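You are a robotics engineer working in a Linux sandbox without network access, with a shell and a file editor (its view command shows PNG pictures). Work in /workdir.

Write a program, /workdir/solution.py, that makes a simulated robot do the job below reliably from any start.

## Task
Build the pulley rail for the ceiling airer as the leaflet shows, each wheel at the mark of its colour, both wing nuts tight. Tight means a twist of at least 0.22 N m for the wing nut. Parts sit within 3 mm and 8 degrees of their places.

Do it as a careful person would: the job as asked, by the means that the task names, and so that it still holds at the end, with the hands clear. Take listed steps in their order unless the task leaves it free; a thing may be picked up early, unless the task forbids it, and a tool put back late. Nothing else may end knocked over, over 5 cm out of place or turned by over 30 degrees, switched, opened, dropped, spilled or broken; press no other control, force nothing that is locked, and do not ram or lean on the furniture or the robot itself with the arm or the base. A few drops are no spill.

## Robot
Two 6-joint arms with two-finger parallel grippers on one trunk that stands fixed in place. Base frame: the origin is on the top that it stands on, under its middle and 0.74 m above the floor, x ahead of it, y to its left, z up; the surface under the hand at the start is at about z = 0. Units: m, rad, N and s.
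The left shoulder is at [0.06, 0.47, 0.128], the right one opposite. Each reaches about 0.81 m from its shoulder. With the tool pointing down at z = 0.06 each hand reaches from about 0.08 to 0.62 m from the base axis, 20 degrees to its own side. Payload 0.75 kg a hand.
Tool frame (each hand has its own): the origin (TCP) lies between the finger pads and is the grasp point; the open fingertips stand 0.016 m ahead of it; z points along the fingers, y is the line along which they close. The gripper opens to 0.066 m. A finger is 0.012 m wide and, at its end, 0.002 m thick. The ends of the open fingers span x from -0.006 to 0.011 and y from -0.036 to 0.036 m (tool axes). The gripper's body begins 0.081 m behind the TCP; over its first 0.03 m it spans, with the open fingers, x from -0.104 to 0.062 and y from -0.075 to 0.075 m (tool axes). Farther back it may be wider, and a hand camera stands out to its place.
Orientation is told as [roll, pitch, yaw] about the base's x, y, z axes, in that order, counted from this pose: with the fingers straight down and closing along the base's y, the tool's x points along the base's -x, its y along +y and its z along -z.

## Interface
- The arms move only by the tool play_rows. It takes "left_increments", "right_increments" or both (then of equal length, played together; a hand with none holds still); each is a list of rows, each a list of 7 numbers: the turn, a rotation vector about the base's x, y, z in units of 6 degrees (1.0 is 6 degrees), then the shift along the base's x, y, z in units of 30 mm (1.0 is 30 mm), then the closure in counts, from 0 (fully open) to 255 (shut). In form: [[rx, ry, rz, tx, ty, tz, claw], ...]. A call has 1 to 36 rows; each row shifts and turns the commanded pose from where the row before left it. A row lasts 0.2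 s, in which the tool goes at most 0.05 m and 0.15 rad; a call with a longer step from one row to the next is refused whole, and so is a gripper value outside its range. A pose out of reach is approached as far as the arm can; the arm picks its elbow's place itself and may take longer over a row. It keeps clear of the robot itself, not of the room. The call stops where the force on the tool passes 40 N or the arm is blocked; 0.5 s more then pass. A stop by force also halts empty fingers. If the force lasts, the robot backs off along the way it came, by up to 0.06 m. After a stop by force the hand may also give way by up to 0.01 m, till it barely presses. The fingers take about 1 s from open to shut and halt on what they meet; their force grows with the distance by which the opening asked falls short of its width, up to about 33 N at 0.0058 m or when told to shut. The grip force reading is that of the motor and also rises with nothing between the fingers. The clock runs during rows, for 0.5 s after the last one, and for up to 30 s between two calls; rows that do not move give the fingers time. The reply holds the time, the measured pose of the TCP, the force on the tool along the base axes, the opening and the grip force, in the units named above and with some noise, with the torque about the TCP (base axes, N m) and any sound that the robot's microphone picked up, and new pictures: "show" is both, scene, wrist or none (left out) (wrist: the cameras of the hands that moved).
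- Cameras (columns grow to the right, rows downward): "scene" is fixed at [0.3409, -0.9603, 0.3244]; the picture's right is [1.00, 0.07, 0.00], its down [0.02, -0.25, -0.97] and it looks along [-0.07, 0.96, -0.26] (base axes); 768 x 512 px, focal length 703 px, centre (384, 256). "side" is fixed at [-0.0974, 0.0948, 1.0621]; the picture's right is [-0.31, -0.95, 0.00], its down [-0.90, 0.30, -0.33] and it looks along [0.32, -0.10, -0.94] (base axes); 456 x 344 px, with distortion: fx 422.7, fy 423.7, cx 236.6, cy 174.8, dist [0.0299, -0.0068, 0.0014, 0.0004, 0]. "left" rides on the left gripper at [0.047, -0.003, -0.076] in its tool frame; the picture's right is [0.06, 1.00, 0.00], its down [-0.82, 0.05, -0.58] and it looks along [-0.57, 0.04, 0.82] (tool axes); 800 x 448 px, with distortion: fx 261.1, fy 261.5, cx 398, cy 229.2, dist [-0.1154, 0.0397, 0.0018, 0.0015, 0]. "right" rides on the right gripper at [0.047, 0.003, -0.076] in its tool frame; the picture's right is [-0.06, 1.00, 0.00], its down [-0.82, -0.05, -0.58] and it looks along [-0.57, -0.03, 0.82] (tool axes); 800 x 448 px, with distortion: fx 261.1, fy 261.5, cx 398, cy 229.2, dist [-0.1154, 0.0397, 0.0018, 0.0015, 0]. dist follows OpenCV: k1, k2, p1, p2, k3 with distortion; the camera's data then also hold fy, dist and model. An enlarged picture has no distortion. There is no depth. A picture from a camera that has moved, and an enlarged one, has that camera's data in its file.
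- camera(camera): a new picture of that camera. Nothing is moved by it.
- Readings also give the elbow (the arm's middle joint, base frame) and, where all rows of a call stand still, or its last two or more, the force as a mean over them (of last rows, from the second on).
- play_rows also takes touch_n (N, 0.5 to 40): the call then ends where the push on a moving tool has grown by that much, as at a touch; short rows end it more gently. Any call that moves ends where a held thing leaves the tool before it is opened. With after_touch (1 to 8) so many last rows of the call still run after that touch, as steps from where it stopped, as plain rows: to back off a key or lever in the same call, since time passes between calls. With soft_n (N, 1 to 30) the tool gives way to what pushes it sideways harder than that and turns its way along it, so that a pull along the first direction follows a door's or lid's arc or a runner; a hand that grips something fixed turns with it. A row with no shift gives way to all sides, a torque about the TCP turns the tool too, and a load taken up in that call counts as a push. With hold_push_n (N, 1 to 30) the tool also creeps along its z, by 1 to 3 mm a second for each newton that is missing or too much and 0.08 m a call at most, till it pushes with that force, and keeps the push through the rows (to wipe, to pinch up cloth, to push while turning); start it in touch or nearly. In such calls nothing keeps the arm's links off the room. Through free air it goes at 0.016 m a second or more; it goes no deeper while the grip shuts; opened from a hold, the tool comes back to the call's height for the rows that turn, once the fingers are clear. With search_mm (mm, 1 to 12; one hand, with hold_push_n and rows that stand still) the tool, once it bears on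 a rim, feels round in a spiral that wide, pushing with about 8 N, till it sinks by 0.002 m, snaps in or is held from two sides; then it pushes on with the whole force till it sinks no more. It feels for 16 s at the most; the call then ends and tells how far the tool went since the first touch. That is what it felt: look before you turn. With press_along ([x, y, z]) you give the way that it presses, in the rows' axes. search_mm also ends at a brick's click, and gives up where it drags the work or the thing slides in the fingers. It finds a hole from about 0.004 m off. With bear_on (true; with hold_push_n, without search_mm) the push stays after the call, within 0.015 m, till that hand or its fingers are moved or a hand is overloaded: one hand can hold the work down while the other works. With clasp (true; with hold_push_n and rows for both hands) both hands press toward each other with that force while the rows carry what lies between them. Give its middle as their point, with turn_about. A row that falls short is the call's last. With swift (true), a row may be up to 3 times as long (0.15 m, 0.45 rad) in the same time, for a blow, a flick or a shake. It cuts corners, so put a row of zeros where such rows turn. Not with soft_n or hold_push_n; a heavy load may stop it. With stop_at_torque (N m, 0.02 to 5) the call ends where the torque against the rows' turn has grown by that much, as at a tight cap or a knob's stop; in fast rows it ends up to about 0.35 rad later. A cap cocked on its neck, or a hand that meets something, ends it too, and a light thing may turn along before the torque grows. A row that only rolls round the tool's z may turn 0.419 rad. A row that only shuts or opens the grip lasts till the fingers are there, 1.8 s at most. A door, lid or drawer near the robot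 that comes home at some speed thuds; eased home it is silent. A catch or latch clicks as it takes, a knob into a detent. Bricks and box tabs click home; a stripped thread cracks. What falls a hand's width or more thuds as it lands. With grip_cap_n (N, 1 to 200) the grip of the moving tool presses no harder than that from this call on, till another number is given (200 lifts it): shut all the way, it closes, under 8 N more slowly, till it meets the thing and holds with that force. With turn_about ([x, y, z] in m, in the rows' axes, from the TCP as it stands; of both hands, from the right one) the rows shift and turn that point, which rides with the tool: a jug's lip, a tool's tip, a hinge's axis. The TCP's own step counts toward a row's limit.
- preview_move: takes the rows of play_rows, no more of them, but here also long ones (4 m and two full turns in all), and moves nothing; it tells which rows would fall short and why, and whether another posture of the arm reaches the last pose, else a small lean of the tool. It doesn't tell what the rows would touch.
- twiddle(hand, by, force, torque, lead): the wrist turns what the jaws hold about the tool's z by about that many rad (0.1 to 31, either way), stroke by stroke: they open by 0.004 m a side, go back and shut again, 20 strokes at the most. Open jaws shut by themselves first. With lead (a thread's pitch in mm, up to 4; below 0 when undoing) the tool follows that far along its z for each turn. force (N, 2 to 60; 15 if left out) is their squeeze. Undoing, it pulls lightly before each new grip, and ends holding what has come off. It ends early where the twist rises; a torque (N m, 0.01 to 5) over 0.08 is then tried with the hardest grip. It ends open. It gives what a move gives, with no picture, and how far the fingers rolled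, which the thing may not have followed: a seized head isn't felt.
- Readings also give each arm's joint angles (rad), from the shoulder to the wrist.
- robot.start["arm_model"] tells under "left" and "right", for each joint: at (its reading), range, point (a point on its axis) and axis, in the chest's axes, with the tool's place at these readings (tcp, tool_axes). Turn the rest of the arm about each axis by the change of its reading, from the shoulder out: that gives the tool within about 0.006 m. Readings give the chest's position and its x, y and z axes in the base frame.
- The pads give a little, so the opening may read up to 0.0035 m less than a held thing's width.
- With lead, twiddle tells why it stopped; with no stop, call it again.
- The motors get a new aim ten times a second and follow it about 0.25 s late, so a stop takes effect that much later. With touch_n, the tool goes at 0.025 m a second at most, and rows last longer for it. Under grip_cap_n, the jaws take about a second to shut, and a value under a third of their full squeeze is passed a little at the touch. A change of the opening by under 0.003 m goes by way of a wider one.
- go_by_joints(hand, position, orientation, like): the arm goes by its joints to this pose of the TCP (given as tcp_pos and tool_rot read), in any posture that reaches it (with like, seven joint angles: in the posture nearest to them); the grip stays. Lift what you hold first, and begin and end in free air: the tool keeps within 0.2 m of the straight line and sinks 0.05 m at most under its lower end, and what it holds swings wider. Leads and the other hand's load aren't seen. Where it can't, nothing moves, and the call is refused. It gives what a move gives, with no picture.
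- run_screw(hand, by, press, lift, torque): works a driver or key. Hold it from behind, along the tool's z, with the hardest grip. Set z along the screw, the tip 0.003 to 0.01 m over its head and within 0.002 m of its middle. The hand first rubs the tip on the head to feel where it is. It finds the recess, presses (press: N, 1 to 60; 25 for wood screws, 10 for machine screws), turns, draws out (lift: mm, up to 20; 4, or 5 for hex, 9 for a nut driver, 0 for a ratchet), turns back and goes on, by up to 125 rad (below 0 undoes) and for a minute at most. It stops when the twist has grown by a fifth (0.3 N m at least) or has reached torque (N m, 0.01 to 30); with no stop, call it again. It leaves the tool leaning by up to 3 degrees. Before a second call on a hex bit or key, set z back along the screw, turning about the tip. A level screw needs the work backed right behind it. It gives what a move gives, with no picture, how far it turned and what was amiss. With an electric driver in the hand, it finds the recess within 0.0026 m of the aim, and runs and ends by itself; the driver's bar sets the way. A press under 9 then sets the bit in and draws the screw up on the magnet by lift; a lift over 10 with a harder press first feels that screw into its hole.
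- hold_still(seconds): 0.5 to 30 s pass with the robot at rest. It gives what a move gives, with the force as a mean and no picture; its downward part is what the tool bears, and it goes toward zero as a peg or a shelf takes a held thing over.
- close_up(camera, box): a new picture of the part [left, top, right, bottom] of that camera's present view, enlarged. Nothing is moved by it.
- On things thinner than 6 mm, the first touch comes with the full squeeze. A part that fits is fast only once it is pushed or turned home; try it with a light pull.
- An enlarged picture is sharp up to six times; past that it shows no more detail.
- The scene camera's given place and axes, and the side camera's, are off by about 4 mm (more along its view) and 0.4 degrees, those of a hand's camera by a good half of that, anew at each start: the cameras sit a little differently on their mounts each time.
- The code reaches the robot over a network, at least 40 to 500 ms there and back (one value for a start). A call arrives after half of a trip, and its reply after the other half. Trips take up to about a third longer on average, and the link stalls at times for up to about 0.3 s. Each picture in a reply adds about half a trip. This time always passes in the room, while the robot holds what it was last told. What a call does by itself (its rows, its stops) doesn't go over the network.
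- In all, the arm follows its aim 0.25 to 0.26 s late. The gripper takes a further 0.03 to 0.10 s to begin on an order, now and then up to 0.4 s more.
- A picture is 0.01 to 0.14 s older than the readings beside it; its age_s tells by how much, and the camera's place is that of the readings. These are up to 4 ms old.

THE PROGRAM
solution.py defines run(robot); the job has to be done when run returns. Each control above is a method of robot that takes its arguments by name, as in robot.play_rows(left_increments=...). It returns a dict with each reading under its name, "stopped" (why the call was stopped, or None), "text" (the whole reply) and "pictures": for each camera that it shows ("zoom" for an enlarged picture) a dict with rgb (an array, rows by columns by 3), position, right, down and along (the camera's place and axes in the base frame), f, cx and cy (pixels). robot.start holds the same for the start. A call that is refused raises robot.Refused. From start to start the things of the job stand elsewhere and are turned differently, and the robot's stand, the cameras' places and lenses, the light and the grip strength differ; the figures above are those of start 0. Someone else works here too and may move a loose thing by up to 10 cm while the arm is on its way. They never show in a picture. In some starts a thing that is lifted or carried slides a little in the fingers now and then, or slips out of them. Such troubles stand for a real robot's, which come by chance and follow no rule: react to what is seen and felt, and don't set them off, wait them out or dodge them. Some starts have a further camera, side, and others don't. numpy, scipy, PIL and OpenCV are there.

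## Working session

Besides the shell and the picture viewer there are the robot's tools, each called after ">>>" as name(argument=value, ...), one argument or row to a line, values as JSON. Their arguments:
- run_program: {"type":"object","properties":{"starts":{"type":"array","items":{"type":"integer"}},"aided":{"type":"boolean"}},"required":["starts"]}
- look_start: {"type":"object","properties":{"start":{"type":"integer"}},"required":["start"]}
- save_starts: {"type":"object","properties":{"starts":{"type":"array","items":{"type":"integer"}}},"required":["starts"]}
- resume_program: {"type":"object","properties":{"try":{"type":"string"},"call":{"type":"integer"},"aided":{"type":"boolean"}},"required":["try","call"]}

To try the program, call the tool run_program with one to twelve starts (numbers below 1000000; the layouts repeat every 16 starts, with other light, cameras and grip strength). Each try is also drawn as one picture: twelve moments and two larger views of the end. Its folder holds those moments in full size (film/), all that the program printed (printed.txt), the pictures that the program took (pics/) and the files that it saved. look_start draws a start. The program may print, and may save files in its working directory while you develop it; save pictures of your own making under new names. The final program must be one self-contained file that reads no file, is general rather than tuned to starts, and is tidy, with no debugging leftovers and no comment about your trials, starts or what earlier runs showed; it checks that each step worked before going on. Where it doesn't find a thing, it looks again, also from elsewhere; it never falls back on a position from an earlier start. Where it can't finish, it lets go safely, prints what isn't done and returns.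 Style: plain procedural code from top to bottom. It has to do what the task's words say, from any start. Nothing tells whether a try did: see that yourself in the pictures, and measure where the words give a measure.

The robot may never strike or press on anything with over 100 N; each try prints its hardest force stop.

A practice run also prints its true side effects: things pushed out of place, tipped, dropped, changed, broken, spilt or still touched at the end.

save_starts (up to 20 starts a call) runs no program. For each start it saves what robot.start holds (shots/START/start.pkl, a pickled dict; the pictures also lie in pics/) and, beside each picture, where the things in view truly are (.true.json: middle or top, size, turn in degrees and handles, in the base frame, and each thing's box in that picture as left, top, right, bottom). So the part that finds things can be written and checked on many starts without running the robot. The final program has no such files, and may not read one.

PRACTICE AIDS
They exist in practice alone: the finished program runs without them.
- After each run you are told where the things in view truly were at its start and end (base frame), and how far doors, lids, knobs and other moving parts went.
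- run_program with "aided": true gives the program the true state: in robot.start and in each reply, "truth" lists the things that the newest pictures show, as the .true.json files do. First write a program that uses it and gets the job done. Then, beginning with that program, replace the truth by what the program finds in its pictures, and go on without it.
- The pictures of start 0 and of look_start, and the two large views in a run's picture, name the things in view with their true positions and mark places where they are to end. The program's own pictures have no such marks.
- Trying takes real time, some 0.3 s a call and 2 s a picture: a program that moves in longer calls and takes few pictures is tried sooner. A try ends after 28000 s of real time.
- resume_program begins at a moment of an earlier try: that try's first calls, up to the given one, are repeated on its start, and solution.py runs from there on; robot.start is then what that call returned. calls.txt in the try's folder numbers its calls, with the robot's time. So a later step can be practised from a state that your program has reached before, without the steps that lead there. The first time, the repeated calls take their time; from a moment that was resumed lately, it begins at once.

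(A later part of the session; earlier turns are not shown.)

```bash
cd /workdir && cat src/b_geom.py src/c_arm.py src/d_fit.py src/e_shapes.py
```

```text
# ---------------------------------------------------------------- poses and cameras

def pose(turn=(0, 0, 0), shift=(0, 0, 0)):
    T = np.eye(4)
    T[:3, :3] = Rotation.from_rotvec(np.asarray(turn, float)).as_matrix()
    T[:3, 3] = shift
    return T


def inv(T):
    out = np.eye(4)
    out[:3, :3] = T[:3, :3].T
    out[:3, 3] = -T[:3, :3].T @ T[:3, 3]
    return out


def apply(T, points):
    return np.asarray(points, float) @ T[:3, :3].T + T[:3, 3]


def rotvec(T):
    return Rotation.from_matrix(T[:3, :3]).as_rotvec()


def step_between(A, B):
    """Turn and shift, in A's axes, that lead from pose A to pose B."""
    D = inv(A) @ B
    return np.r_[rotvec(D), D[:3, 3]]


def stepped(T, x):
    return T @ pose(x[:3], x[3:6])


def wrap(angle, period=2 * np.pi):
    return (angle + period / 2) % period - period / 2


def camera_pose(pic):
    u, _, v = np.linalg.svd(np.array([pic['right'], pic['down'], pic['along']], float).T)
    T = pose(shift=pic['position'])
    T[:3, :3] = u @ v
    return T


def distort(pic, x, y):
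    k1, k2, p1, p2, k3 = pic['dist']
    r = x * x + y * y
    s = 1 + r * (k1 + r * (k2 + r * k3))
    return x * s + 2 * p1 * x * y + p2 * (r + 2 * x * x), y * s + p1 * (r + 2 * y * y) + 2 * p2 * x * y


def project(pic, points):
    """Pixel places of points given in the camera's axes."""
    z = np.maximum(points[..., 2], 1e-3)
    x, y = np.clip(points[..., 0] / z, -4, 4), np.clip(points[..., 1] / z, -4, 4)
    if 'dist' in pic:
        x, y = distort(pic, x, y)
    return np.stack([pic['f'] * x + pic['cx'] - 0.5, pic.get('fy', pic['f']) * y + pic['cy'] - 0.5], -1)


def rays(pic, pixels):
    """Directions, in the camera's axes, that pixels look along."""
    pixels = np.asarray(pixels, float)
    xd = (pixels[..., 0] + 0.5 - pic['cx']) / pic['f']
    yd = (pixels[..., 1] + 0.5 - pic['cy']) / pic.get('fy', pic['f'])
    x, y = xd, yd
    if 'dist' in pic:
        for _ in range(25):
            u, v = distort(pic, x, y)
            x, y = x + 0.6 * (xd - u), y + 0.6 * (yd - v)
    return np.stack([x, y, np.ones_like(x)], -1)

# ---------------------------------------------------------------- the arms' geometry
# Joint angles are counted alike for both arms: waist, shoulder, elbow, forearm roll, wrist, tool roll.

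def tool_pose(reading, hand):
    T = pose(shift=reading[hand + '_tcp_pos'])
    T[:3, :3] = Rotation.from_euler('xyz', reading[hand + '_tool_rot']).as_matrix() @ np.diag([-1.0, 1.0, -1.0])
    return T


def about(axis, angle):
    c, s = np.cos(angle), np.sin(angle)
    i, j = (axis + 1) % 3, (axis + 2) % 3
    T = np.eye(4)
    T[i, i], T[i, j], T[j, i], T[j, j] = c, -s, s, c
    return T


def hand_pose(place, yaw, tilt=0.0):
    """The tool pointing down at a place; a tilt above 0 points it ahead, the way the camera looks."""
    T = about(2, yaw) @ about(1, np.pi - tilt)
    T[:3, 3] = place
    return T


def forward(arm, q):
    T = about(2, q[0]) @ about(1, q[1])
    elbow = arm['shoulder'] + T[:3, :3] @ (UPPER_ARM * np.array([np.sin(ARM_BEND), 0, np.cos(ARM_BEND)]))
    T = T @ about(1, q[2])
    wrist = elbow + FOREARM * T[:3, 2]
    T = T @ about(2, q[3]) @ about(1, q[4]) @ about(2, q[5])
    T[:3, 3] = wrist + HAND * T[:3, 2]
    return T


def joints(arm, T):
    """The joint angles, elbow up, that bring the tool to a pose or as near as they can."""
    w = T[:3, 3] - HAND * T[:3, 2] - arm['shoulder']
    waist, lean = np.arctan2(w[1], w[0]), np.arctan2(np.hypot(w[0], w[1]), w[2])
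    d = min(np.linalg.norm(w), UPPER_ARM + FOREARM - 1e-6)
    upper = lean - np.arccos((UPPER_ARM ** 2 + d * d - FOREARM ** 2) / (2 * UPPER_ARM * d))
    fore = lean + np.arccos((FOREARM ** 2 + d * d - UPPER_ARM ** 2) / (2 * FOREARM * d))
    M = (about(2, waist) @ about(1, fore))[:3, :3].T @ T[:3, :3]
    return np.array([waist, upper - ARM_BEND, fore - upper + ARM_BEND, np.arctan2(M[1, 2], M[0, 2]),
                     np.arccos(np.clip(M[2, 2], -1, 1)), np.arctan2(M[2, 1], -M[2, 0])])


# An arm's errors: six joint offsets, the shift of its base, the turn and the shift of its camera on the tool.

def true_tool(arm, read, errors=None):
    errors = arm['errors'] if errors is None else errors
    return pose(shift=errors[6:9]) @ forward(arm, joints(arm, read) + errors[:6])


def as_read(arm, T):
    """What the readings show when the tool truly stands at T."""
    return forward(arm, joints(arm, pose(shift=-arm['errors'][6:9]) @ T) - arm['errors'][:6])


def true_mount(arm, errors=None):
    errors = arm['errors'] if errors is None else errors
    return pose(errors[9:12], errors[12:15]) @ arm['mount']


def true_camera(arm, pic, errors=None):
    return true_tool(arm, camera_pose(pic) @ inv(arm['mount']), errors) @ true_mount(arm, errors)


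def where(arm):
    return true_tool(arm, arm['read'])


def make_arm(start, hand):
    read = tool_pose(start, hand)
    return dict(hand=hand, side=1 if hand == 'left' else -1, read=read, aim=read, sag=np.zeros(6), claw=0.0,
                gap=start[hand + '_finger_gap'], errors=np.zeros(15), holds=None, unsure=False,
                shoulder=np.add(start['chest position'], start['arm_model'][hand]['point'][1]),
                lens=start['pictures'][hand], mount=inv(read) @ camera_pose(start['pictures'][hand]))

# ---------------------------------------------------------------- fitting outlines to pictures
# An outline is an array of edge samples: point (3), direction of the edge (3), weight.

def line(a, b, n, weight=1.0):
    a, b = np.array(a, float), np.array(b, float)
    along = (np.arange(n)[:, None] + 0.5) / n
    return np.c_[a + (b - a) * along, np.tile((b - a) / np.linalg.norm(b - a), (n, 1)), np.full(n, weight)]


def arc(centre, radius, n, middle=0.0, half=np.pi, weight=1.0):
    a = middle + half * (2 * (np.arange(n) + 0.5) / n - 1)
    c, s, zero = np.cos(a), np.sin(a), np.zeros(n)
    return np.c_[np.add(centre, radius * np.c_[c, s, zero]), -s, c, zero, zero + weight]


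def flanks(x, y, radius, z0, z1, eye, n, weight=1.0):
    """The two straight silhouette lines of an upright cylinder."""
    toward = np.arctan2(eye[1] - y, eye[0] - x)
    half = np.arccos(radius / max(np.hypot(eye[0] - x, eye[1] - y), radius))
    feet = [(x + radius * np.cos(a), y + radius * np.sin(a)) for a in (toward - half, toward + half)]
    return np.vstack([line((*foot, z0), (*foot, z1), n, weight) for foot in feet])


def unhidden(samples, eye, cylinders):
    """The samples that no upright cylinder (x, y, radius, z0, z1) hides from the eye."""
    keep = np.ones(len(samples), bool)
    d = eye - samples[:, :3]
    flat = np.maximum((d[:, :2] ** 2).sum(1), 1e-12)
    for x, y, radius, z0, z1 in cylinders:
        t0, t1 = (np.clip((z - samples[:, 2]) / np.maximum(d[:, 2], 1e-6), 0, 1) for z in (z0, z1))
        q = samples[:, :2] - (x, y)
        t = np.clip(-(q * d[:, :2]).sum(1) / flat, t0, t1)
        keep &= (t1 <= t0 + 1e-4) | (np.linalg.norm(q + t[:, None] * d[:, :2], axis=1) > radius)
    return samples[keep]


def softened(pic):
    """Brightness and two colour differences, on a scale where grain is about even."""
    if 'soft' not in pic:
        root = np.sqrt(pic['rgb'].astype(np.float32) + 4)
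        mix = np.array([[1 / 3, 1 / 3, 1 / 3], [0.9, 0, -0.9], [-0.5, 1, -0.5]], np.float32)
        pic['soft'] = cv2.GaussianBlur(cv2.transform(root, mix), (0, 0), 0.7 if 'dist' in pic else 1.0)
    return pic['soft']


def in_picture(pic, T, samples, blind):
    """The samples that are in sight, with their pixel places and edge normals."""
    points = apply(T, samples[:, :3])
    uv = project(pic, points)
    rows, cols = pic['rgb'].shape[:2]
    ok = (points[:, 2] > 0.02) & (uv.min(1) > 3) & (uv[:, 0] < cols - 4) & (uv[:, 1] < rows - 4)
    if blind is not None:
        ok[ok] = ~blind[uv[ok, 1].round().astype(int), uv[ok, 0].round().astype(int)]
    samples, uv = samples[ok], uv[ok]
    t = project(pic, apply(T, samples[:, :3] + 1e-5 * samples[:, 3:6])) - uv
    t /= np.linalg.norm(t, axis=1)[:, None] + 1e-12
    return samples, uv, np.c_[-t[:, 1], t[:, 0]]


def nearest_edges(pic, uv, normals, reach):
    """For each sample, how far along its normal the likeliest edge lies, and that edge's strength."""
    s = np.arange(-np.ceil(reach) - 1, np.ceil(reach) + 1.01, 0.5)
    profile = 0
    for aside in (-1.5, 0, 1.5):
        q = (uv + aside * normals[:, ::-1] * (1, -1))[:, None] + s[None, :, None] * normals[:, None]
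        q = q.astype(np.float32)
        profile = profile + cv2.remap(softened(pic), q[..., 0], q[..., 1], cv2.INTER_LINEAR,
                                      borderMode=cv2.BORDER_REPLICATE) / 3
    slope = np.linalg.norm(profile[:, 2:] - profile[:, :-2], axis=2)
    left, mid, right = slope[:, :-2], slope[:, 1:-1], slope[:, 2:]
    s = s[2:-2]
    merit = ((mid >= left) & (mid > right)) * mid ** 0.7 * np.exp(-0.5 * (s / (0.8 * reach)) ** 2)
    i, k = np.arange(len(uv)), merit.argmax(1)
    a, b, c = left[i, k], mid[i, k], right[i, k]
    offset = s[k] + np.clip(0.25 * (a - c) / np.minimum(a - 2 * b + c, -1e-9), -0.5, 0.5)
    return offset, np.where(merit[i, k] > 0, b, 0.0)


def refine(pic, outline, T, prior, sigma, reaches, blind=None):
    """Pulls a pose (thing in camera) onto the picture's edges.

    Returns the pose, the share of the outline that lies on edges, and the fit's information matrix."""
    information, share = np.zeros((6, 6)), 0.0
    spring = np.diag(1 / np.asarray(sigma, float) ** 2)
    for reach in reaches:
        samples, uv, normals = in_picture(pic, T, outline(inv(T)[:3, 3]), blind)
        if len(samples) < 12:
            return T, 0.0, np.zeros((6, 6))
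        offset, strength = nearest_edges(pic, uv, normals, reach)
        J = np.stack([((project(pic, apply(stepped(T, d), samples[:, :3])) - uv) * normals).sum(1) * 1e6
                      for d in np.eye(6) * 1e-6], 1)
        trust = samples[:, 6] * strength ** 2 / (strength ** 2 + FAINT_EDGE ** 2)
        scale = max(reach / 3, 0.6)
        x = np.zeros(6)
        for _ in range(4):
            w = trust / (1 + ((offset - J @ x) / scale) ** 2) / (2 * scale) ** 2
            information = J.T @ (w[:, None] * J)
            x = np.linalg.solve(information + spring, J.T @ (w * offset) - spring @ step_between(prior, T))
        T = stepped(T, x)
        share = (trust * np.exp(-0.5 * ((offset - J @ x) / 0.9) ** 2)).sum() / samples[:, 6].sum()
    return T, share, information


def edge_maps(pic, shrink):
    """Edge strength in eight directions, on a coarser grid."""
    if ('maps', shrink) not in pic:
        small = cv2.resize(softened(pic), None, fx=1 / shrink, fy=1 / shrink, interpolation=cv2.INTER_AREA)
        gx, gy = (cv2.Sobel(small, cv2.CV_32F, a, b) / 8 for a, b in ((1, 0), (0, 1)))
        xx, xy, yy = (gx * gx).sum(2), (gx * gy).sum(2), (gy * gy).sum(2)
        strength = np.sqrt(xx + yy)
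        strength /= strength + 0.25
        angle = np.arctan2(2 * xy, xx - yy)
        maps = [strength * np.maximum(np.cos(angle - k * np.pi / 4), 0) ** 2 for k in range(8)]
        pic['maps', shrink] = [cv2.GaussianBlur(m.astype(np.float32), (0, 0), 0.7) for m in maps]
    return pic['maps', shrink]


def best_shifts(pic, outline, guesses, span, blind=None, keep=3):
    """Slides each guessed pose up to span (m) across the view and returns the best matches."""
    found = []
    for T in guesses:
        samples, uv, normals = in_picture(pic, T, outline(inv(T)[:3, 3]), blind)
        if len(samples) < 12:
            continue
        middle = apply(T, samples[:, :3]).mean(0)
        shrink = 1 if pic['f'] / middle[2] < 3000 else 2 if pic['f'] / middle[2] < 9000 else 3
        n = int(span * pic['f'] / middle[2] / shrink) + 2
        maps = [cv2.copyMakeBorder(m, n, n + 1, n, n + 1, cv2.BORDER_CONSTANT) for m in edge_maps(pic, shrink)]
        bins = np.round(np.arctan2(normals[:, 1], normals[:, 0]) / (np.pi / 8)).astype(int) % 8
        cells = np.round((uv + 0.5) / shrink - 0.5).astype(int)
        score = np.zeros((2 * n + 1, 2 * n + 1), np.float32)
        for (u, v), k, w in zip(cells, bins, samples[:, 6].astype(np.float32)):
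            score += w * maps[k][v:v + 2 * n + 1, u:u + 2 * n + 1]
        v, u = np.unravel_index(score.argmax(), score.shape)
        moved = rays(pic, project(pic, middle) + shrink * np.array([u - n, v - n])) * middle[2]
        found.append((score.max() / samples[:, 6].sum(), pose(shift=moved - middle) @ T))
    return [T for _, T in sorted(found, key=lambda item: -item[0])[:keep]]


def locate(pic, outline, guess, sigma, span, depth, blind=None, turns=((0, 0, 0),), reaches=(5, 4, 3, 2, 2)):
    """Finds a thing within span (m) across and depth (m) along the line of sight from a guess."""
    sight = guess[:3, 3] / np.linalg.norm(guess[:3, 3])
    count = int(np.ceil(depth / (0.025 * np.linalg.norm(guess[:3, 3]))))
    guesses = [pose(shift=sight * d) @ guess @ pose(turn)
               for d in np.linspace(-depth, depth, 2 * count + 1) for turn in turns]
    best = (guess, 0.0, np.zeros((6, 6)))
    for T in best_shifts(pic, outline, guesses, span, blind):
        fit = refine(pic, outline, T, guess, sigma, reaches, blind)
        if fit[1] > best[1]:
            best = fit
    return best

# ---------------------------------------------------------------- what the parts look like
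# Each outline is given in the part's own frame: origin under its middle, z up.

def round_outline(kind, eye):
    """Edges of a spacer, roller, washer, bush or wheel as seen from the eye."""
    part = PARTS[kind]
    R, H, bore = part['radius'], part['height'], part['bore']
    near = np.arctan2(eye[1], eye[0])
    far = near + np.pi
    if kind == 'bush':
        return np.vstack([
            arc((0, 0, H - 0.001), R, 20, far, 1.0), arc((0, 0, 0.0004), 0.01093, 28, near, 1.5),
            flanks(0, 0, R, 0.008, H - 0.001, eye, 5, 0.6), arc((0, 0, H - 0.001), R, 12, near, 1.2, 0.6),
            arc((0, 0, H), R - 0.001, 24, weight=0.3), arc((0, 0, H), bore, 32, weight=0.6),
            arc((0, 0, 0.002), R, 12, near, 1.2, 0.6)])
    edges = [arc((0, 0, H - 0.0004), R, 26, far, 1.45), arc((0, 0, 0.0004), R, 24, near, 1.25),
             arc((0, 0, H - 0.0002), R - 0.0002, 16, near, 1.2, 0.3),
             arc((0, 0, H - part['chamfer']), bore, 24, weight=0.5),
             arc((0, 0, H), bore + part['chamfer'], 24, weight=0.4)]
    if kind == 'wheel':
        edges += [arc((0, 0, H), 0.019, 16, near, 1.45, 0.5), arc((0, 0, H), 0.013, 16, far, 1.45, 0.5)]
    elif kind != 'washer':
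        edges += [flanks(0, 0, R, 0.001, H - 0.001, eye, 8)]
    return np.vstack(edges)


def nut_outline(eye):
    """The rims of a wing nut's hub and the silhouettes of its wings, which stand along x."""
    def flat(points):
        return (100 * (points[:, :2] - eye[:2]) / (eye[2] - points[:, 2:3])).astype(np.float32)
    top, wings = (0, 0, HUB_HEIGHT), []
    hub = np.vstack([arc(top, HUB_RADIUS - 0.00033, 48), arc(top, PARTS['nut']['bore'], 32),
                     arc((0, 0, 0.0004), HUB_RADIUS, 16, np.arctan2(eye[1], eye[0]), 1.25, 0.5)])
    for s in (1, -1):
        corners = np.array([(s * x, y, z) for x, z in WING for y in (-0.0015, 0.0015)])
        rim = corners[cv2.convexHull(flat(corners), returnPoints=False)[:, 0]]
        hub = hub[[cv2.pointPolygonTest(flat(rim), point.tolist(), True) < -0.3 for point in flat(hub)]]
        wings += [line(a, b, 1 + int(np.linalg.norm(b - a) / 0.0018), 0.8) for a, b in zip(rim, np.roll(rim, -1, 0))]
    wings = np.vstack(wings)
    wings = wings[(np.abs(wings[:, 0]) > HUB_RADIUS + 0.0005) | (wings[:, 2] > HUB_HEIGHT + 0.001)]
    return np.vstack([hub, unhidden(wings, eye, [(0, 0, HUB_RADIUS - 0.0003, 0, HUB_HEIGHT - 0.0003)])])


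def slab_outline(length, sides, z, eye, counts):
    """The four upper edges of a flat bar; an edge whose side face shows is a less sure one."""
    edges = []
    for s, y in zip((-1, 1), sides):
        edges.append(line((0.002 - length / 2, y, z), (length / 2 - 0.002, y, z), counts[0],
                          0.4 if s * eye[1] > s * y else 1.0))
        edges.append(line((s * length / 2, sides[0] + 0.002, z), (s * length / 2, sides[1] - 0.002, z), counts[1],
                          0.4 if s * eye[0] > length / 2 else 1.0))
    return edges


def rail_outline(eye, fitted=()):
    """Edges of the rail with the parts (kind, x, y, z) that sit on it."""
    edges = slab_outline(0.3596, (-0.02775, 0.0315), RAIL_TOP, eye, (90, 16))
    edges += [arc((s * 0.169, 0, RAIL_TOP), 0.0037, 14) for s in (1, -1)]
    for x, _ in AXLES:
        edges += [line((x - 0.009, y, RAIL_TOP), (x + 0.009, y, RAIL_TOP), 8) for y in (-0.02495, -0.0152)]
        edges += [line((x + s, -0.023, RAIL_TOP), (x + s, -0.017, RAIL_TOP), 5) for s in (-0.011, 0.011)]
    solids = []
    for places, radius, top in ((STUDS, 0.00393, 0.0375), (AXLES, 0.00395, 0.0287), (PINS, 0.00246, 0.0196)):
        for x, y in places:
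            near = np.arctan2(eye[1] - y, eye[0] - x)
            edges += [flanks(x, y, radius, RAIL_TOP + 0.001, top - 0.001, eye, 8, 0.8),
                      arc((x, y, top), radius, 8, near + np.pi, 1.2, 0.7),
                      arc((x, y, RAIL_TOP), radius, 8, near, 1.2, 0.8)]
            solids.append((x, y, radius - 0.0002, RAIL_TOP + 0.0002, top - 0.0002))
    for kind, x, y, z in fitted:
        part = PARTS[kind]
        edges.append(round_outline(kind, eye - (x, y, z))[::2] + (x, y, z, 0, 0, 0, 0))
        solids.append((x, y, part['radius'] - 0.0012, z + 0.001, z + part['height'] - 0.0012))
        if kind == 'bush':
            solids.append((x, y, 0.0105, z, z + 0.002))
    return unhidden(np.vstack(edges), eye, solids)


def stud_outline(eye):
    """The end of a stud that stands out over a washer; origin on the table under it."""
    return np.vstack([arc((0, 0, STUD_TOP), 0.00305, 32), flanks(0, 0, 0.00393, NUT_SEAT + 0.0005, 0.0375, eye, 10)])


def plate_outline(eye, seated=False):
    edges = slab_outline(0.32, (-0.026, 0.026), PLATE_THICK, eye, (80, 16))
    edges += [arc((x, 0, PLATE_THICK), PLATE_HOLE, 16) for x, _ in (AXLES if seated else AXLES + STUDS)]
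    return unhidden(np.vstack(edges), eye, [(x, y, 0.0036, PLATE_THICK, 0.007) for x, y in AXLES if seated])


def finger_outline(gap):
    """The edges of both fingertips, in the tool's frame."""
    edges = []
    for s in (1, -1):
        near, outer, knuckle, far, root = (FINGER + (0, gap / 2, 0)) * (1, s, 1)
        edges += [line(near, far, 8), line(outer, knuckle, 24), line(far, root, 24), line(near, outer, 2)]
    return np.vstack(edges)


def behind_fingers(arm, pic, margin=3):
    """The pixels that the gripper hides."""
    blind = np.zeros(pic['rgb'].shape[:2], np.uint8)
    near, outer, knuckle, far, root = FINGER
    knuckle, root = outer + 2.9 * (knuckle - outer), far + 1.7 * (root - far)
    rim = np.array([root + (0, 0.13, 0), root, far, near, outer, knuckle, knuckle + (0, 0.15, 0)])
    for s in (1, -1):
        corners = (rim + (0, pic['gap'] / 2, 0)) * (1, s, 1)
        points = np.vstack([np.linspace(a, b, 12) for a, b in zip(corners, corners[1:])])
        cv2.fillPoly(blind, [project(pic, apply(inv(true_mount(arm)), points)).round().astype(np.int32)], 1)
    if pic.get('load') is not None:
        points = apply(inv(true_mount(arm)), pic['load'])
        cv2.fillConvexPoly(blind, cv2.convexHull(project(pic, points[points[:, 2] > 0.015]).astype(np.int32)), 1)
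    return cv2.dilate(blind, np.ones((2 * margin + 1,) * 2, np.uint8)) > 0
```

```bash
cd /workdir && cat src/g_calib.py src/h_see.py src/i_world.py rec.py
```

```text
# ---------------------------------------------------------------- learning the arms' errors
# One filter holds both arms' errors and the places (x, y, yaw) of the rail and of the plate on its rest.

SLOTS = {'left': slice(0, 15), 'right': slice(15, 30), 'rail': slice(30, 33), 'plate': slice(33, 36)}


def start_filter(job):
    spread = [0.04] * 6 + [0.003] * 3 + [0.003] * 3 + [0.0022] * 3
    job['state'], job['covariance'] = np.zeros(36), np.diag(np.square(spread * 2 + [0.1] * 6))
    for hand, arm in job['arms'].items():
        arm['errors'] = job['state'][SLOTS[hand]]


def plate_is_on(job):
    return any(seat[0] == 'plate' for seat in job['fitted'])


def bar_level(job, name):
    return 0.0 if name == 'rail' else PLATE_SEAT if plate_is_on(job) else PLATE_REST


def bar_pose(job, name, state=None):
    x, y, yaw = (job['state'] if state is None else state)[SLOTS[name]]
    return pose((0, 0, yaw), (x, y, bar_level(job, name)))


def loosen(job, name, shift, turn):
    """Allows for a bar having been pushed."""
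    job['covariance'][SLOTS[name], SLOTS[name]] += np.diag(np.square([shift, shift, turn]))


def tie(job, name, other):
    """Has one bar lie right over or under the other, within the play of the plate's holes."""
    state, P, a, b = job['state'], job['covariance'], SLOTS[name], SLOTS[other]
    state[a] = state[b] + (0, 0, np.pi * round((state[a][2] - state[b][2]) / np.pi))
    P[a] = P[b]
    P[:, a] = P[:, b]
    loosen(job, name, 0.0005, 0.003)


def with_slack(information, spread, T=np.eye(4)):
    """Weakens a fit by an unknown small turn and shift, taken about the pose T in the thing's frame."""
    G = np.zeros((6, 6))
    G[:3, :3] = G[3:, 3:] = T[:3, :3]
    G[3:, :3] = np.cross(T[:3, 3], T[:3, :3].T).T
    G = G * spread
    return information - information @ G @ np.linalg.solve(np.eye(6) + G.T @ information @ G, G.T @ information)


def learn(job, predict, seen, information):
    """Corrects the filter by a pose that was seen, unless that pose is far from what the filter allows."""
    state, P = job['state'].copy(), job['covariance']
    values, vectors = np.linalg.eigh(information)
    root = (vectors * np.sqrt(np.maximum(values, 0))).T
    for _ in range(2):
        miss = root @ step_between(seen, predict(state))
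        J = np.stack([root @ step_between(seen, predict(state + d)) - miss for d in np.eye(36) * 1e-6], 1) * 1e6
        S = J @ P @ J.T + np.eye(6)
        gain, surprise = np.linalg.solve(S, J @ P).T, J @ (state - job['state']) - miss
        state = job['state'] + gain @ surprise
    misfit = surprise @ np.linalg.solve(S, surprise)
    if misfit < 60:
        job['state'][:], job['covariance'] = state, P - gain @ S @ gain.T
    return misfit


def in_camera(arm, pic, place, state):
    return inv(true_camera(arm, pic, state[SLOTS[arm['hand']]])) @ place(state)


def expected(job, arm, pic, place):
    """Where in the camera a thing at place(state) should lie, and how unsure that is."""
    guess = in_camera(arm, pic, place, job['state'])
    J = np.stack([step_between(guess, in_camera(arm, pic, place, job['state'] + d)) for d in np.eye(36) * 1e-6], 1)
    return guess, np.sqrt(np.maximum(np.diag(J @ job['covariance'] @ J.T), 0)) * 1e6


def learn_from(job, arm, pic, seen, information, place):
    """The same for a thing on the table, whose pose is place(state)."""
    information = with_slack(information / (8 if 'dist' in pic else 3), [0.002] * 3 + [0.0004] * 3,
                             inv(seen) @ inv(true_mount(arm)))
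    return learn(job, partial(in_camera, arm, pic, place), seen, information)


def learn_fingers(job, arm, pic):
    seen, share, information = locate(pic, lambda eye: finger_outline(pic['gap']), inv(true_mount(arm)),
                                      [0.006] * 3 + [0.005] * 3, 0.008, 0.006)
    if share > 0.6:
        learn(job, lambda state: inv(true_mount(arm, state[SLOTS[arm['hand']]])), seen,
              with_slack(information / 3, [0.001] * 3 + [0.0002] * 3))
    return share > 0.6

# ---------------------------------------------------------------- finding things on the table

def from_above(arm, pic, z, cell):
    """The picture laid flat at height z: colours relative to the table's, what is in sight, the grid's corner."""
    camera = true_camera(arm, pic)
    reach = 1.35 * camera[2, 3]
    corner = np.round((camera[:2, 3] - reach) / cell) * cell
    steps = np.arange(int(2 * reach / cell)) * cell
    x, y = np.meshgrid(corner[0] + steps, corner[1] + steps, indexing='ij')
    points = apply(inv(camera), np.stack([x, y, np.full_like(x, z)], -1))
    uv = project(pic, points).astype(np.float32)
    clear = (~behind_fingers(arm, pic)).astype(np.uint8)
    clear[:2] = clear[-2:] = clear[:, :2] = clear[:, -2:] = 0
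    sight = (cv2.remap(clear, uv, None, cv2.INTER_NEAREST) > 0) & (points[..., 2] > 0.02)
    sight &= np.hypot(x - camera[0, 3], y - camera[1, 3]) < reach
    return cv2.remap(tones(pic), uv, None, cv2.INTER_LINEAR), sight, corner


def log_colours(rgb):
    mix = np.array([[1 / 3, 1 / 3, 1 / 3], [1, -1, 0], [0, 1, -1]], np.float32)
    return cv2.transform(np.log(rgb.astype(np.float32) + 12), mix)


def tones(pic):
    """Brightness, redness and yellowness, each counted from that of the table top."""
    if 'tones' not in pic:
        colours = log_colours(cv2.GaussianBlur(pic['rgb'], (0, 0), 0.6))
        sample = colours[:170:3, ::3].reshape(-1, 3)
        wood = sample[(sample[:, 0] > 4.2) & (sample[:, 1] + sample[:, 2] > 0.12) & (np.abs(sample[:, 1:]).max(1) < 0.5)]
        table = np.median(wood if len(wood) > 100 else sample, axis=0)
        for _ in range(4):
            like = sample[np.linalg.norm((sample - table) / (0.35, 0.07, 0.07), axis=1) < 1]
            table = like.mean(0) if len(like) else table
        pic['tones'] = colours - table
    return pic['tones']


def near_tone(tone, middle, spread):
    return np.exp(-0.5 * (((tone - np.float32(middle)) / np.float32(spread)) ** 2).sum(-1))


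def rough_bar(arm, pic, name, z):
    """Where a box the size of the rail or the plate best covers that bar's colour: x, y, yaw, score."""
    cell = 0.004
    length, width = (0.36, 0.06) if name == 'rail' else (0.32, 0.052)
    tone, sight, corner = from_above(arm, pic, z, cell)
    if name == 'rail':
        like = (tone[..., 1] + tone[..., 2] < -0.2) & (tone[..., 1] > -0.4) & (tone[..., 0] > -0.8)
    else:
        like = (tone[..., 1] < -0.4) & (tone[..., 2] < -0.05) & (tone[..., 2] > -0.55)
    like, other = (like & sight).astype(np.float32), (~like & sight).astype(np.float32)
    x, y = np.meshgrid(*[np.arange(-52, 53) * cell] * 2, indexing='ij')
    best = (0, 0, 0, -1)
    for yaw in np.radians(np.arange(-90, 90, 2.5)):
        along, across = np.abs(x * np.cos(yaw) + y * np.sin(yaw)), np.abs(y * np.cos(yaw) - x * np.sin(yaw))
        inside = ((along < length / 2) & (across < width / 2)).astype(np.float32)
        round_it = ((along < length / 2 + 0.02) & (across < width / 2 + 0.02)) - inside
        score = (cv2.filter2D(like, -1, inside - 1.5 * round_it, borderType=cv2.BORDER_CONSTANT)
                 - 0.5 * cv2.filter2D(other, -1, inside, borderType=cv2.BORDER_CONSTANT)) / inside.sum()
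        i, j = np.unravel_index(score.argmax(), score.shape)
        if score[i, j] > best[3]:
            best = (corner[0] + i * cell, corner[1] + j * cell, yaw, score[i, j])
    return best


def bar_outline(job, name):
    return partial(plate_outline, seated=plate_is_on(job)) if name == 'plate' else partial(rail_outline, fitted=job['fitted'])


def turn_grid(spread, step):
    counts = np.minimum(np.round(np.asarray(spread) / step), 1).astype(int)
    axes = [np.linspace(-s, s, 2 * n + 1) * n for s, n in zip(spread, counts)]
    return [(a, b, c) for a in axes[0] for b in axes[1] for c in axes[2]]


def find_bar(job, arm, pic, name):
    """Looks for the rail or the plate all over a wide picture; if it is not where the filter has it, starts anew."""
    x, y, yaw, score = rough_bar(arm, pic, name, bar_level(job, name) + PLATE_THICK)
    if score < 0.3:
        return False
    view, blind, fits = inv(true_camera(arm, pic)), behind_fingers(arm, pic), []
    for turn in (0, np.pi) if name == 'rail' else (0,):
        guess = view @ pose((0, 0, yaw + turn), (x, y, bar_level(job, name)))
        fits.append(locate(pic, bar_outline(job, name), guess, [0.06] * 3 + [0.02] * 3, 0.03, 0.022, blind,
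                           turn_grid((0.06, 0.06, 0.025), 0.02), (7, 5, 4, 3, 2, 2)) + (yaw + turn,))
    seen, share, information, yaw = max(fits, key=lambda fit: fit[1])
    job['dbg'] = (round(score, 2), [round(f[1], 2) for f in fits])  #D
    if share < 0.6:
        return False
    if name in job['found'] and learn_from(job, arm, pic, seen, information, partial(bar_pose, job, name)) < 60:
        return True
    job['found'].add(name)
    job['state'][SLOTS[name]] = x, y, yaw
    job['covariance'][SLOTS[name]] = job['covariance'][:, SLOTS[name]] = 0
    loosen(job, name, 0.1, 0.3)
    return learn_from(job, arm, pic, seen, information, partial(bar_pose, job, name)) < 60


def follow_bar(job, arm, pic, name, least=100):
    """Fits the rail or the plate near where the filter has it; returns its pose in the camera, or None."""
    place, blind, outline = partial(bar_pose, job, name), behind_fingers(arm, pic), bar_outline(job, name)
    guess, spread = expected(job, arm, pic, place)
    if len(in_picture(pic, guess, outline(inv(guess)[:3, 3]), blind)[0]) < least:
        return None
    span = min(3 * spread[3:].max() + 0.002, 0.04)
    seen, share, information = locate(pic, outline, guess, 3 * spread + ([0.005] * 3 + [0.002] * 3), span, span / 2,
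                                      blind, turn_grid(1.5 * spread[:3], (0.04, 0.03, 0.02)))
    job['dbg'] = (round(share, 2),)  #D
    if share < 0.58:
        return None
    m = learn_from(job, arm, pic, seen, information, place)
    job['dbg'] = (round(share, 2), round(m))  #D
    return seen if m < 60 else None


def wood(tone):
    return np.linalg.norm(tone / np.float32((0.6, 0.13, 0.14)), axis=2) < 1


def blobs(arm, pic):
    """The small patches of a wide picture that are not table: place, weight, and likeness to each kind of part."""
    cell = 0.0015
    tone, sight, corner = from_above(arm, pic, 0.01, cell)
    eye = true_camera(arm, pic)[:3, 3]
    bare = (wood(tone) & sight).astype(np.float32)
    tone = tone - cv2.blur(tone * bare[..., None], (45, 45)) / (cv2.blur(bare, (45, 45))[..., None] + 0.02)
    odd = np.linalg.norm(tone / np.float32((0.42, 0.12, 0.13)), axis=2) > 1
    square, found = np.ones((3, 3), np.uint8), []
    border = cv2.dilate((~sight).astype(np.uint8), square) > 0
    masks = [(odd, [kind for kind in LOOKS if kind != 'washer'])]
    masks += [((tone[..., 1] > level) & (tone[..., 2] > 0.02), ['washer']) for level in (0.26, 0.33)]
    for mask, kinds in masks:
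        mask = cv2.morphologyEx((mask & sight).astype(np.uint8), cv2.MORPH_CLOSE, square)
        count, labels, stats, _ = cv2.connectedComponentsWithStats(mask)
        for k in set(range(1, count)) - set(labels[border]):
            if not 60e-6 < stats[k, 4] * cell ** 2 < 3500e-6:
                continue
            cells = np.argwhere(labels == k)
            middle, sides, angle = cv2.minAreaRect(cells.astype(np.int32))
            place, (width, length) = corner + np.array(middle) * cell, np.sort(sides) + 1
            slant = np.linalg.norm(place - eye[:2]) / eye[2]
            look = np.r_[width * cell * 1000, length * cell * 1000 - 14 * slant, len(cells) / (width * length),
                         tone[labels == k].mean(0)]
            likeness = {kind: 1 / (1 + (((look - np.array(LOOKS[kind])[:, 0]) / np.array(LOOKS[kind])[:, 1]) ** 2)
                                   .sum() / 8) ** 3 for kind in kinds}
            if max(likeness.values()) > 0.02:
                found.append((place, 1 / (0.15 + slant ** 2), likeness, np.radians(angle + 90 * (sides[0] < sides[1]))))
    return found


def things_in(job, views):
    """What stands on the table, gathered from pictures given as (arm, picture)."""
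    groups = []
    for blob in sorted((blob for view in views for blob in blobs(*view)), key=lambda blob: -blob[1]):
        group = next((group for group in groups if np.linalg.norm(group[0][0] - blob[0]) < 0.016), None)
        groups.append([blob]) if group is None else group.append(blob)
    things = []
    for group in groups:
        weights = np.array([blob[1] for blob in group])
        scores = {kind: weights @ [blob[2].get(kind, 0) for blob in group] / (weights.sum() + 1) for kind in LOOKS}
        kind, place = max(scores, key=scores.get), weights @ [blob[0] for blob in group] / weights.sum()
        on_rail = (np.abs(apply(inv(bar_pose(job, 'rail')), np.r_[place, 0])[:2]) < (0.18, 0.03)).all()
        if scores[kind] > 0.07 and not on_rail:
            things.append(dict(kind=kind, score=scores[kind], place=place, yaw=group[0][3],
                               z=PEG_HEIGHT * (kind == 'washer')))
    if not plate_is_on(job):
        x, y, yaw = job['state'][SLOTS['plate']]
        things.append(dict(kind='plate', score=1.0, place=np.array([x, y]), yaw=yaw, z=PLATE_REST))
    return things


def stands_of(job):
    """The plate's rest and the washers' holder, as obstacles."""
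    rest = [(x, y, 0.012, PLATE_REST) for x in (-0.1, 0.1) for y in (-0.03, -0.015, 0, 0.015, 0.03)]
    rest += [(x, 0, 0.024, 0.004) for x in np.linspace(-0.16, 0.16, 17)]
    stands = [(*apply(bar_pose(job, 'plate'), (x, y, 0))[:2], radius, top) for x, y, radius, top in rest]
    for thing in likeliest(job, 'washer', 2):
        stands += [(*thing['place'], 0.036, 0.004), (*thing['place'], 0.003, 0.018)]
    return stands


def likeliest(job, kind, count):
    return sorted((thing for thing in job['things'] if thing['kind'] == kind), key=lambda thing: -thing['score'])[:count]


def map_places():
    return MAP_CORNER + MAP_CELL * np.stack(np.meshgrid(*map(np.arange, MAP_SIZE), indexing='ij'), -1)


def chart(job, views):
    """Maps where the table is bare, and turns all that is not part of the job into obstacles (x, y, radius, top)."""
    places = map_places()
    bare, seen, pale = (np.zeros(MAP_SIZE) for _ in range(3))
    for arm, pic in views:
        tone, sight, corner = from_above(arm, pic, 0.0, MAP_CELL / 2)
        index = ((places - corner) / (MAP_CELL / 2))[..., ::-1].astype(np.float32)
        clean = cv2.morphologyEx((wood(tone) & sight).astype(np.uint8), cv2.MORPH_OPEN, np.ones((5, 5), np.uint8))
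        white = sight & (tone[..., 0] > 0) & (tone[..., 1] + tone[..., 2] < -0.15)
        eye = true_camera(arm, pic)[:3, 3]
        weight = 1 / (0.15 + ((places - eye[:2]) ** 2).sum(2) / eye[2] ** 2)
        for total, mask in ((bare, clean), (seen, sight), (pale, white)):
            total += weight * cv2.remap(mask.astype(np.uint8), index, None, cv2.INTER_NEAREST)
    bare, seen, pale = bare > 0.3 * seen, seen > 0, pale > 0.2 * seen
    ours = np.zeros(MAP_SIZE, bool)
    for name, length, width in (('rail', 0.19, 0.045), ('plate', 0.2, 0.042)):
        local = apply(inv(bar_pose(job, name)), np.dstack([places, np.zeros(MAP_SIZE)]))
        ours |= (np.abs(local[..., 0]) < length) & (np.abs(local[..., 1]) < width)
    for thing in job['things']:
        if thing['score'] > 0.12:
            ours |= np.linalg.norm(places - thing['place'], axis=2) < 0.014 + shape_of(thing['kind'])['radius']
    for x, y, radius, _ in job['stands']:
        ours |= np.linalg.norm(places - (x, y), axis=2) < 0.014 + radius
    other = cv2.morphologyEx((seen & ~bare & ~ours).astype(np.uint8), cv2.MORPH_OPEN, np.ones((2, 2), np.uint8))
    # A large pale thing is a leaflet on its stand: it leans back from its near edge. All else is taken to be low.
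    board = cv2.morphologyEx(other, cv2.MORPH_OPEN, np.ones((21, 21), np.uint8))
    count, labels = cv2.connectedComponents(board)
    board = np.isin(labels, [k for k in range(1, count) if pale[labels == k].mean() > 0.6])
    board = (cv2.dilate(board.astype(np.uint8), np.ones((7, 7), np.uint8)) & other) > 0
    depth = np.zeros(MAP_SIZE)
    for i in range(1, MAP_SIZE[0]):
        depth[i] = board[i] * (depth[i - 1] + MAP_CELL)
    tops = np.where(board, np.minimum(0.005 + 1.75 * depth, 0.28), 0.06)
    keep = (other > 0) & (np.indices(MAP_SIZE) % 2 == 0).all(0)
    job['others'] = np.c_[places[keep], np.full(keep.sum(), 0.005), tops[keep]]
    job['dbg'] = (bare, seen, other, tops)  #D


def shape_of(kind):
    return PARTS['wheel' if kind in COLOURS else kind]

import pickle, time
LOG=[]
def slim(r):
    return {k:({c:{a:b for a,b in p.items() if a!='rgb'} for c,p in v.items()} if k=='pictures' else v) for k,v in r.items()}
class Rec:
    def __init__(s,robot): s.r=robot; s.start=robot.start; s.Refused=robot.Refused; s.last=robot.start; LOG.append(('start',{},slim(robot.start),0)); s.f=open('log.pkl','wb'); pickle.dump(LOG[0],s.f)
    def __getattr__(s,name):
        f=getattr(s.r,name)
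        def g(**k):
            t=time.time(); r=f(**k)
            LOG.append((name,k,slim(r),time.time()-t))
            if 'left_tcp_pos' in r: s.last=r
            pickle.dump(LOG[-1],s.f); s.f.flush()
            return r
        return g
def checkpoint(job,number):
    pickle.dump(({k:v for k,v in job.items() if k!='robot'},len(LOG)-1),open('ck%02d.pkl'%number,'wb'))
    say(job,'step',number)
def resume(robot,path):
    job,c=pickle.load(open('/workdir/runs/'+path,'rb'))
    job['robot']=Rec(robot); job['trace']=[]
    for h,a in job['arms'].items(): a['errors']=job['state'][SLOTS[h]]; a.setdefault('unsure',False)
    return job
```

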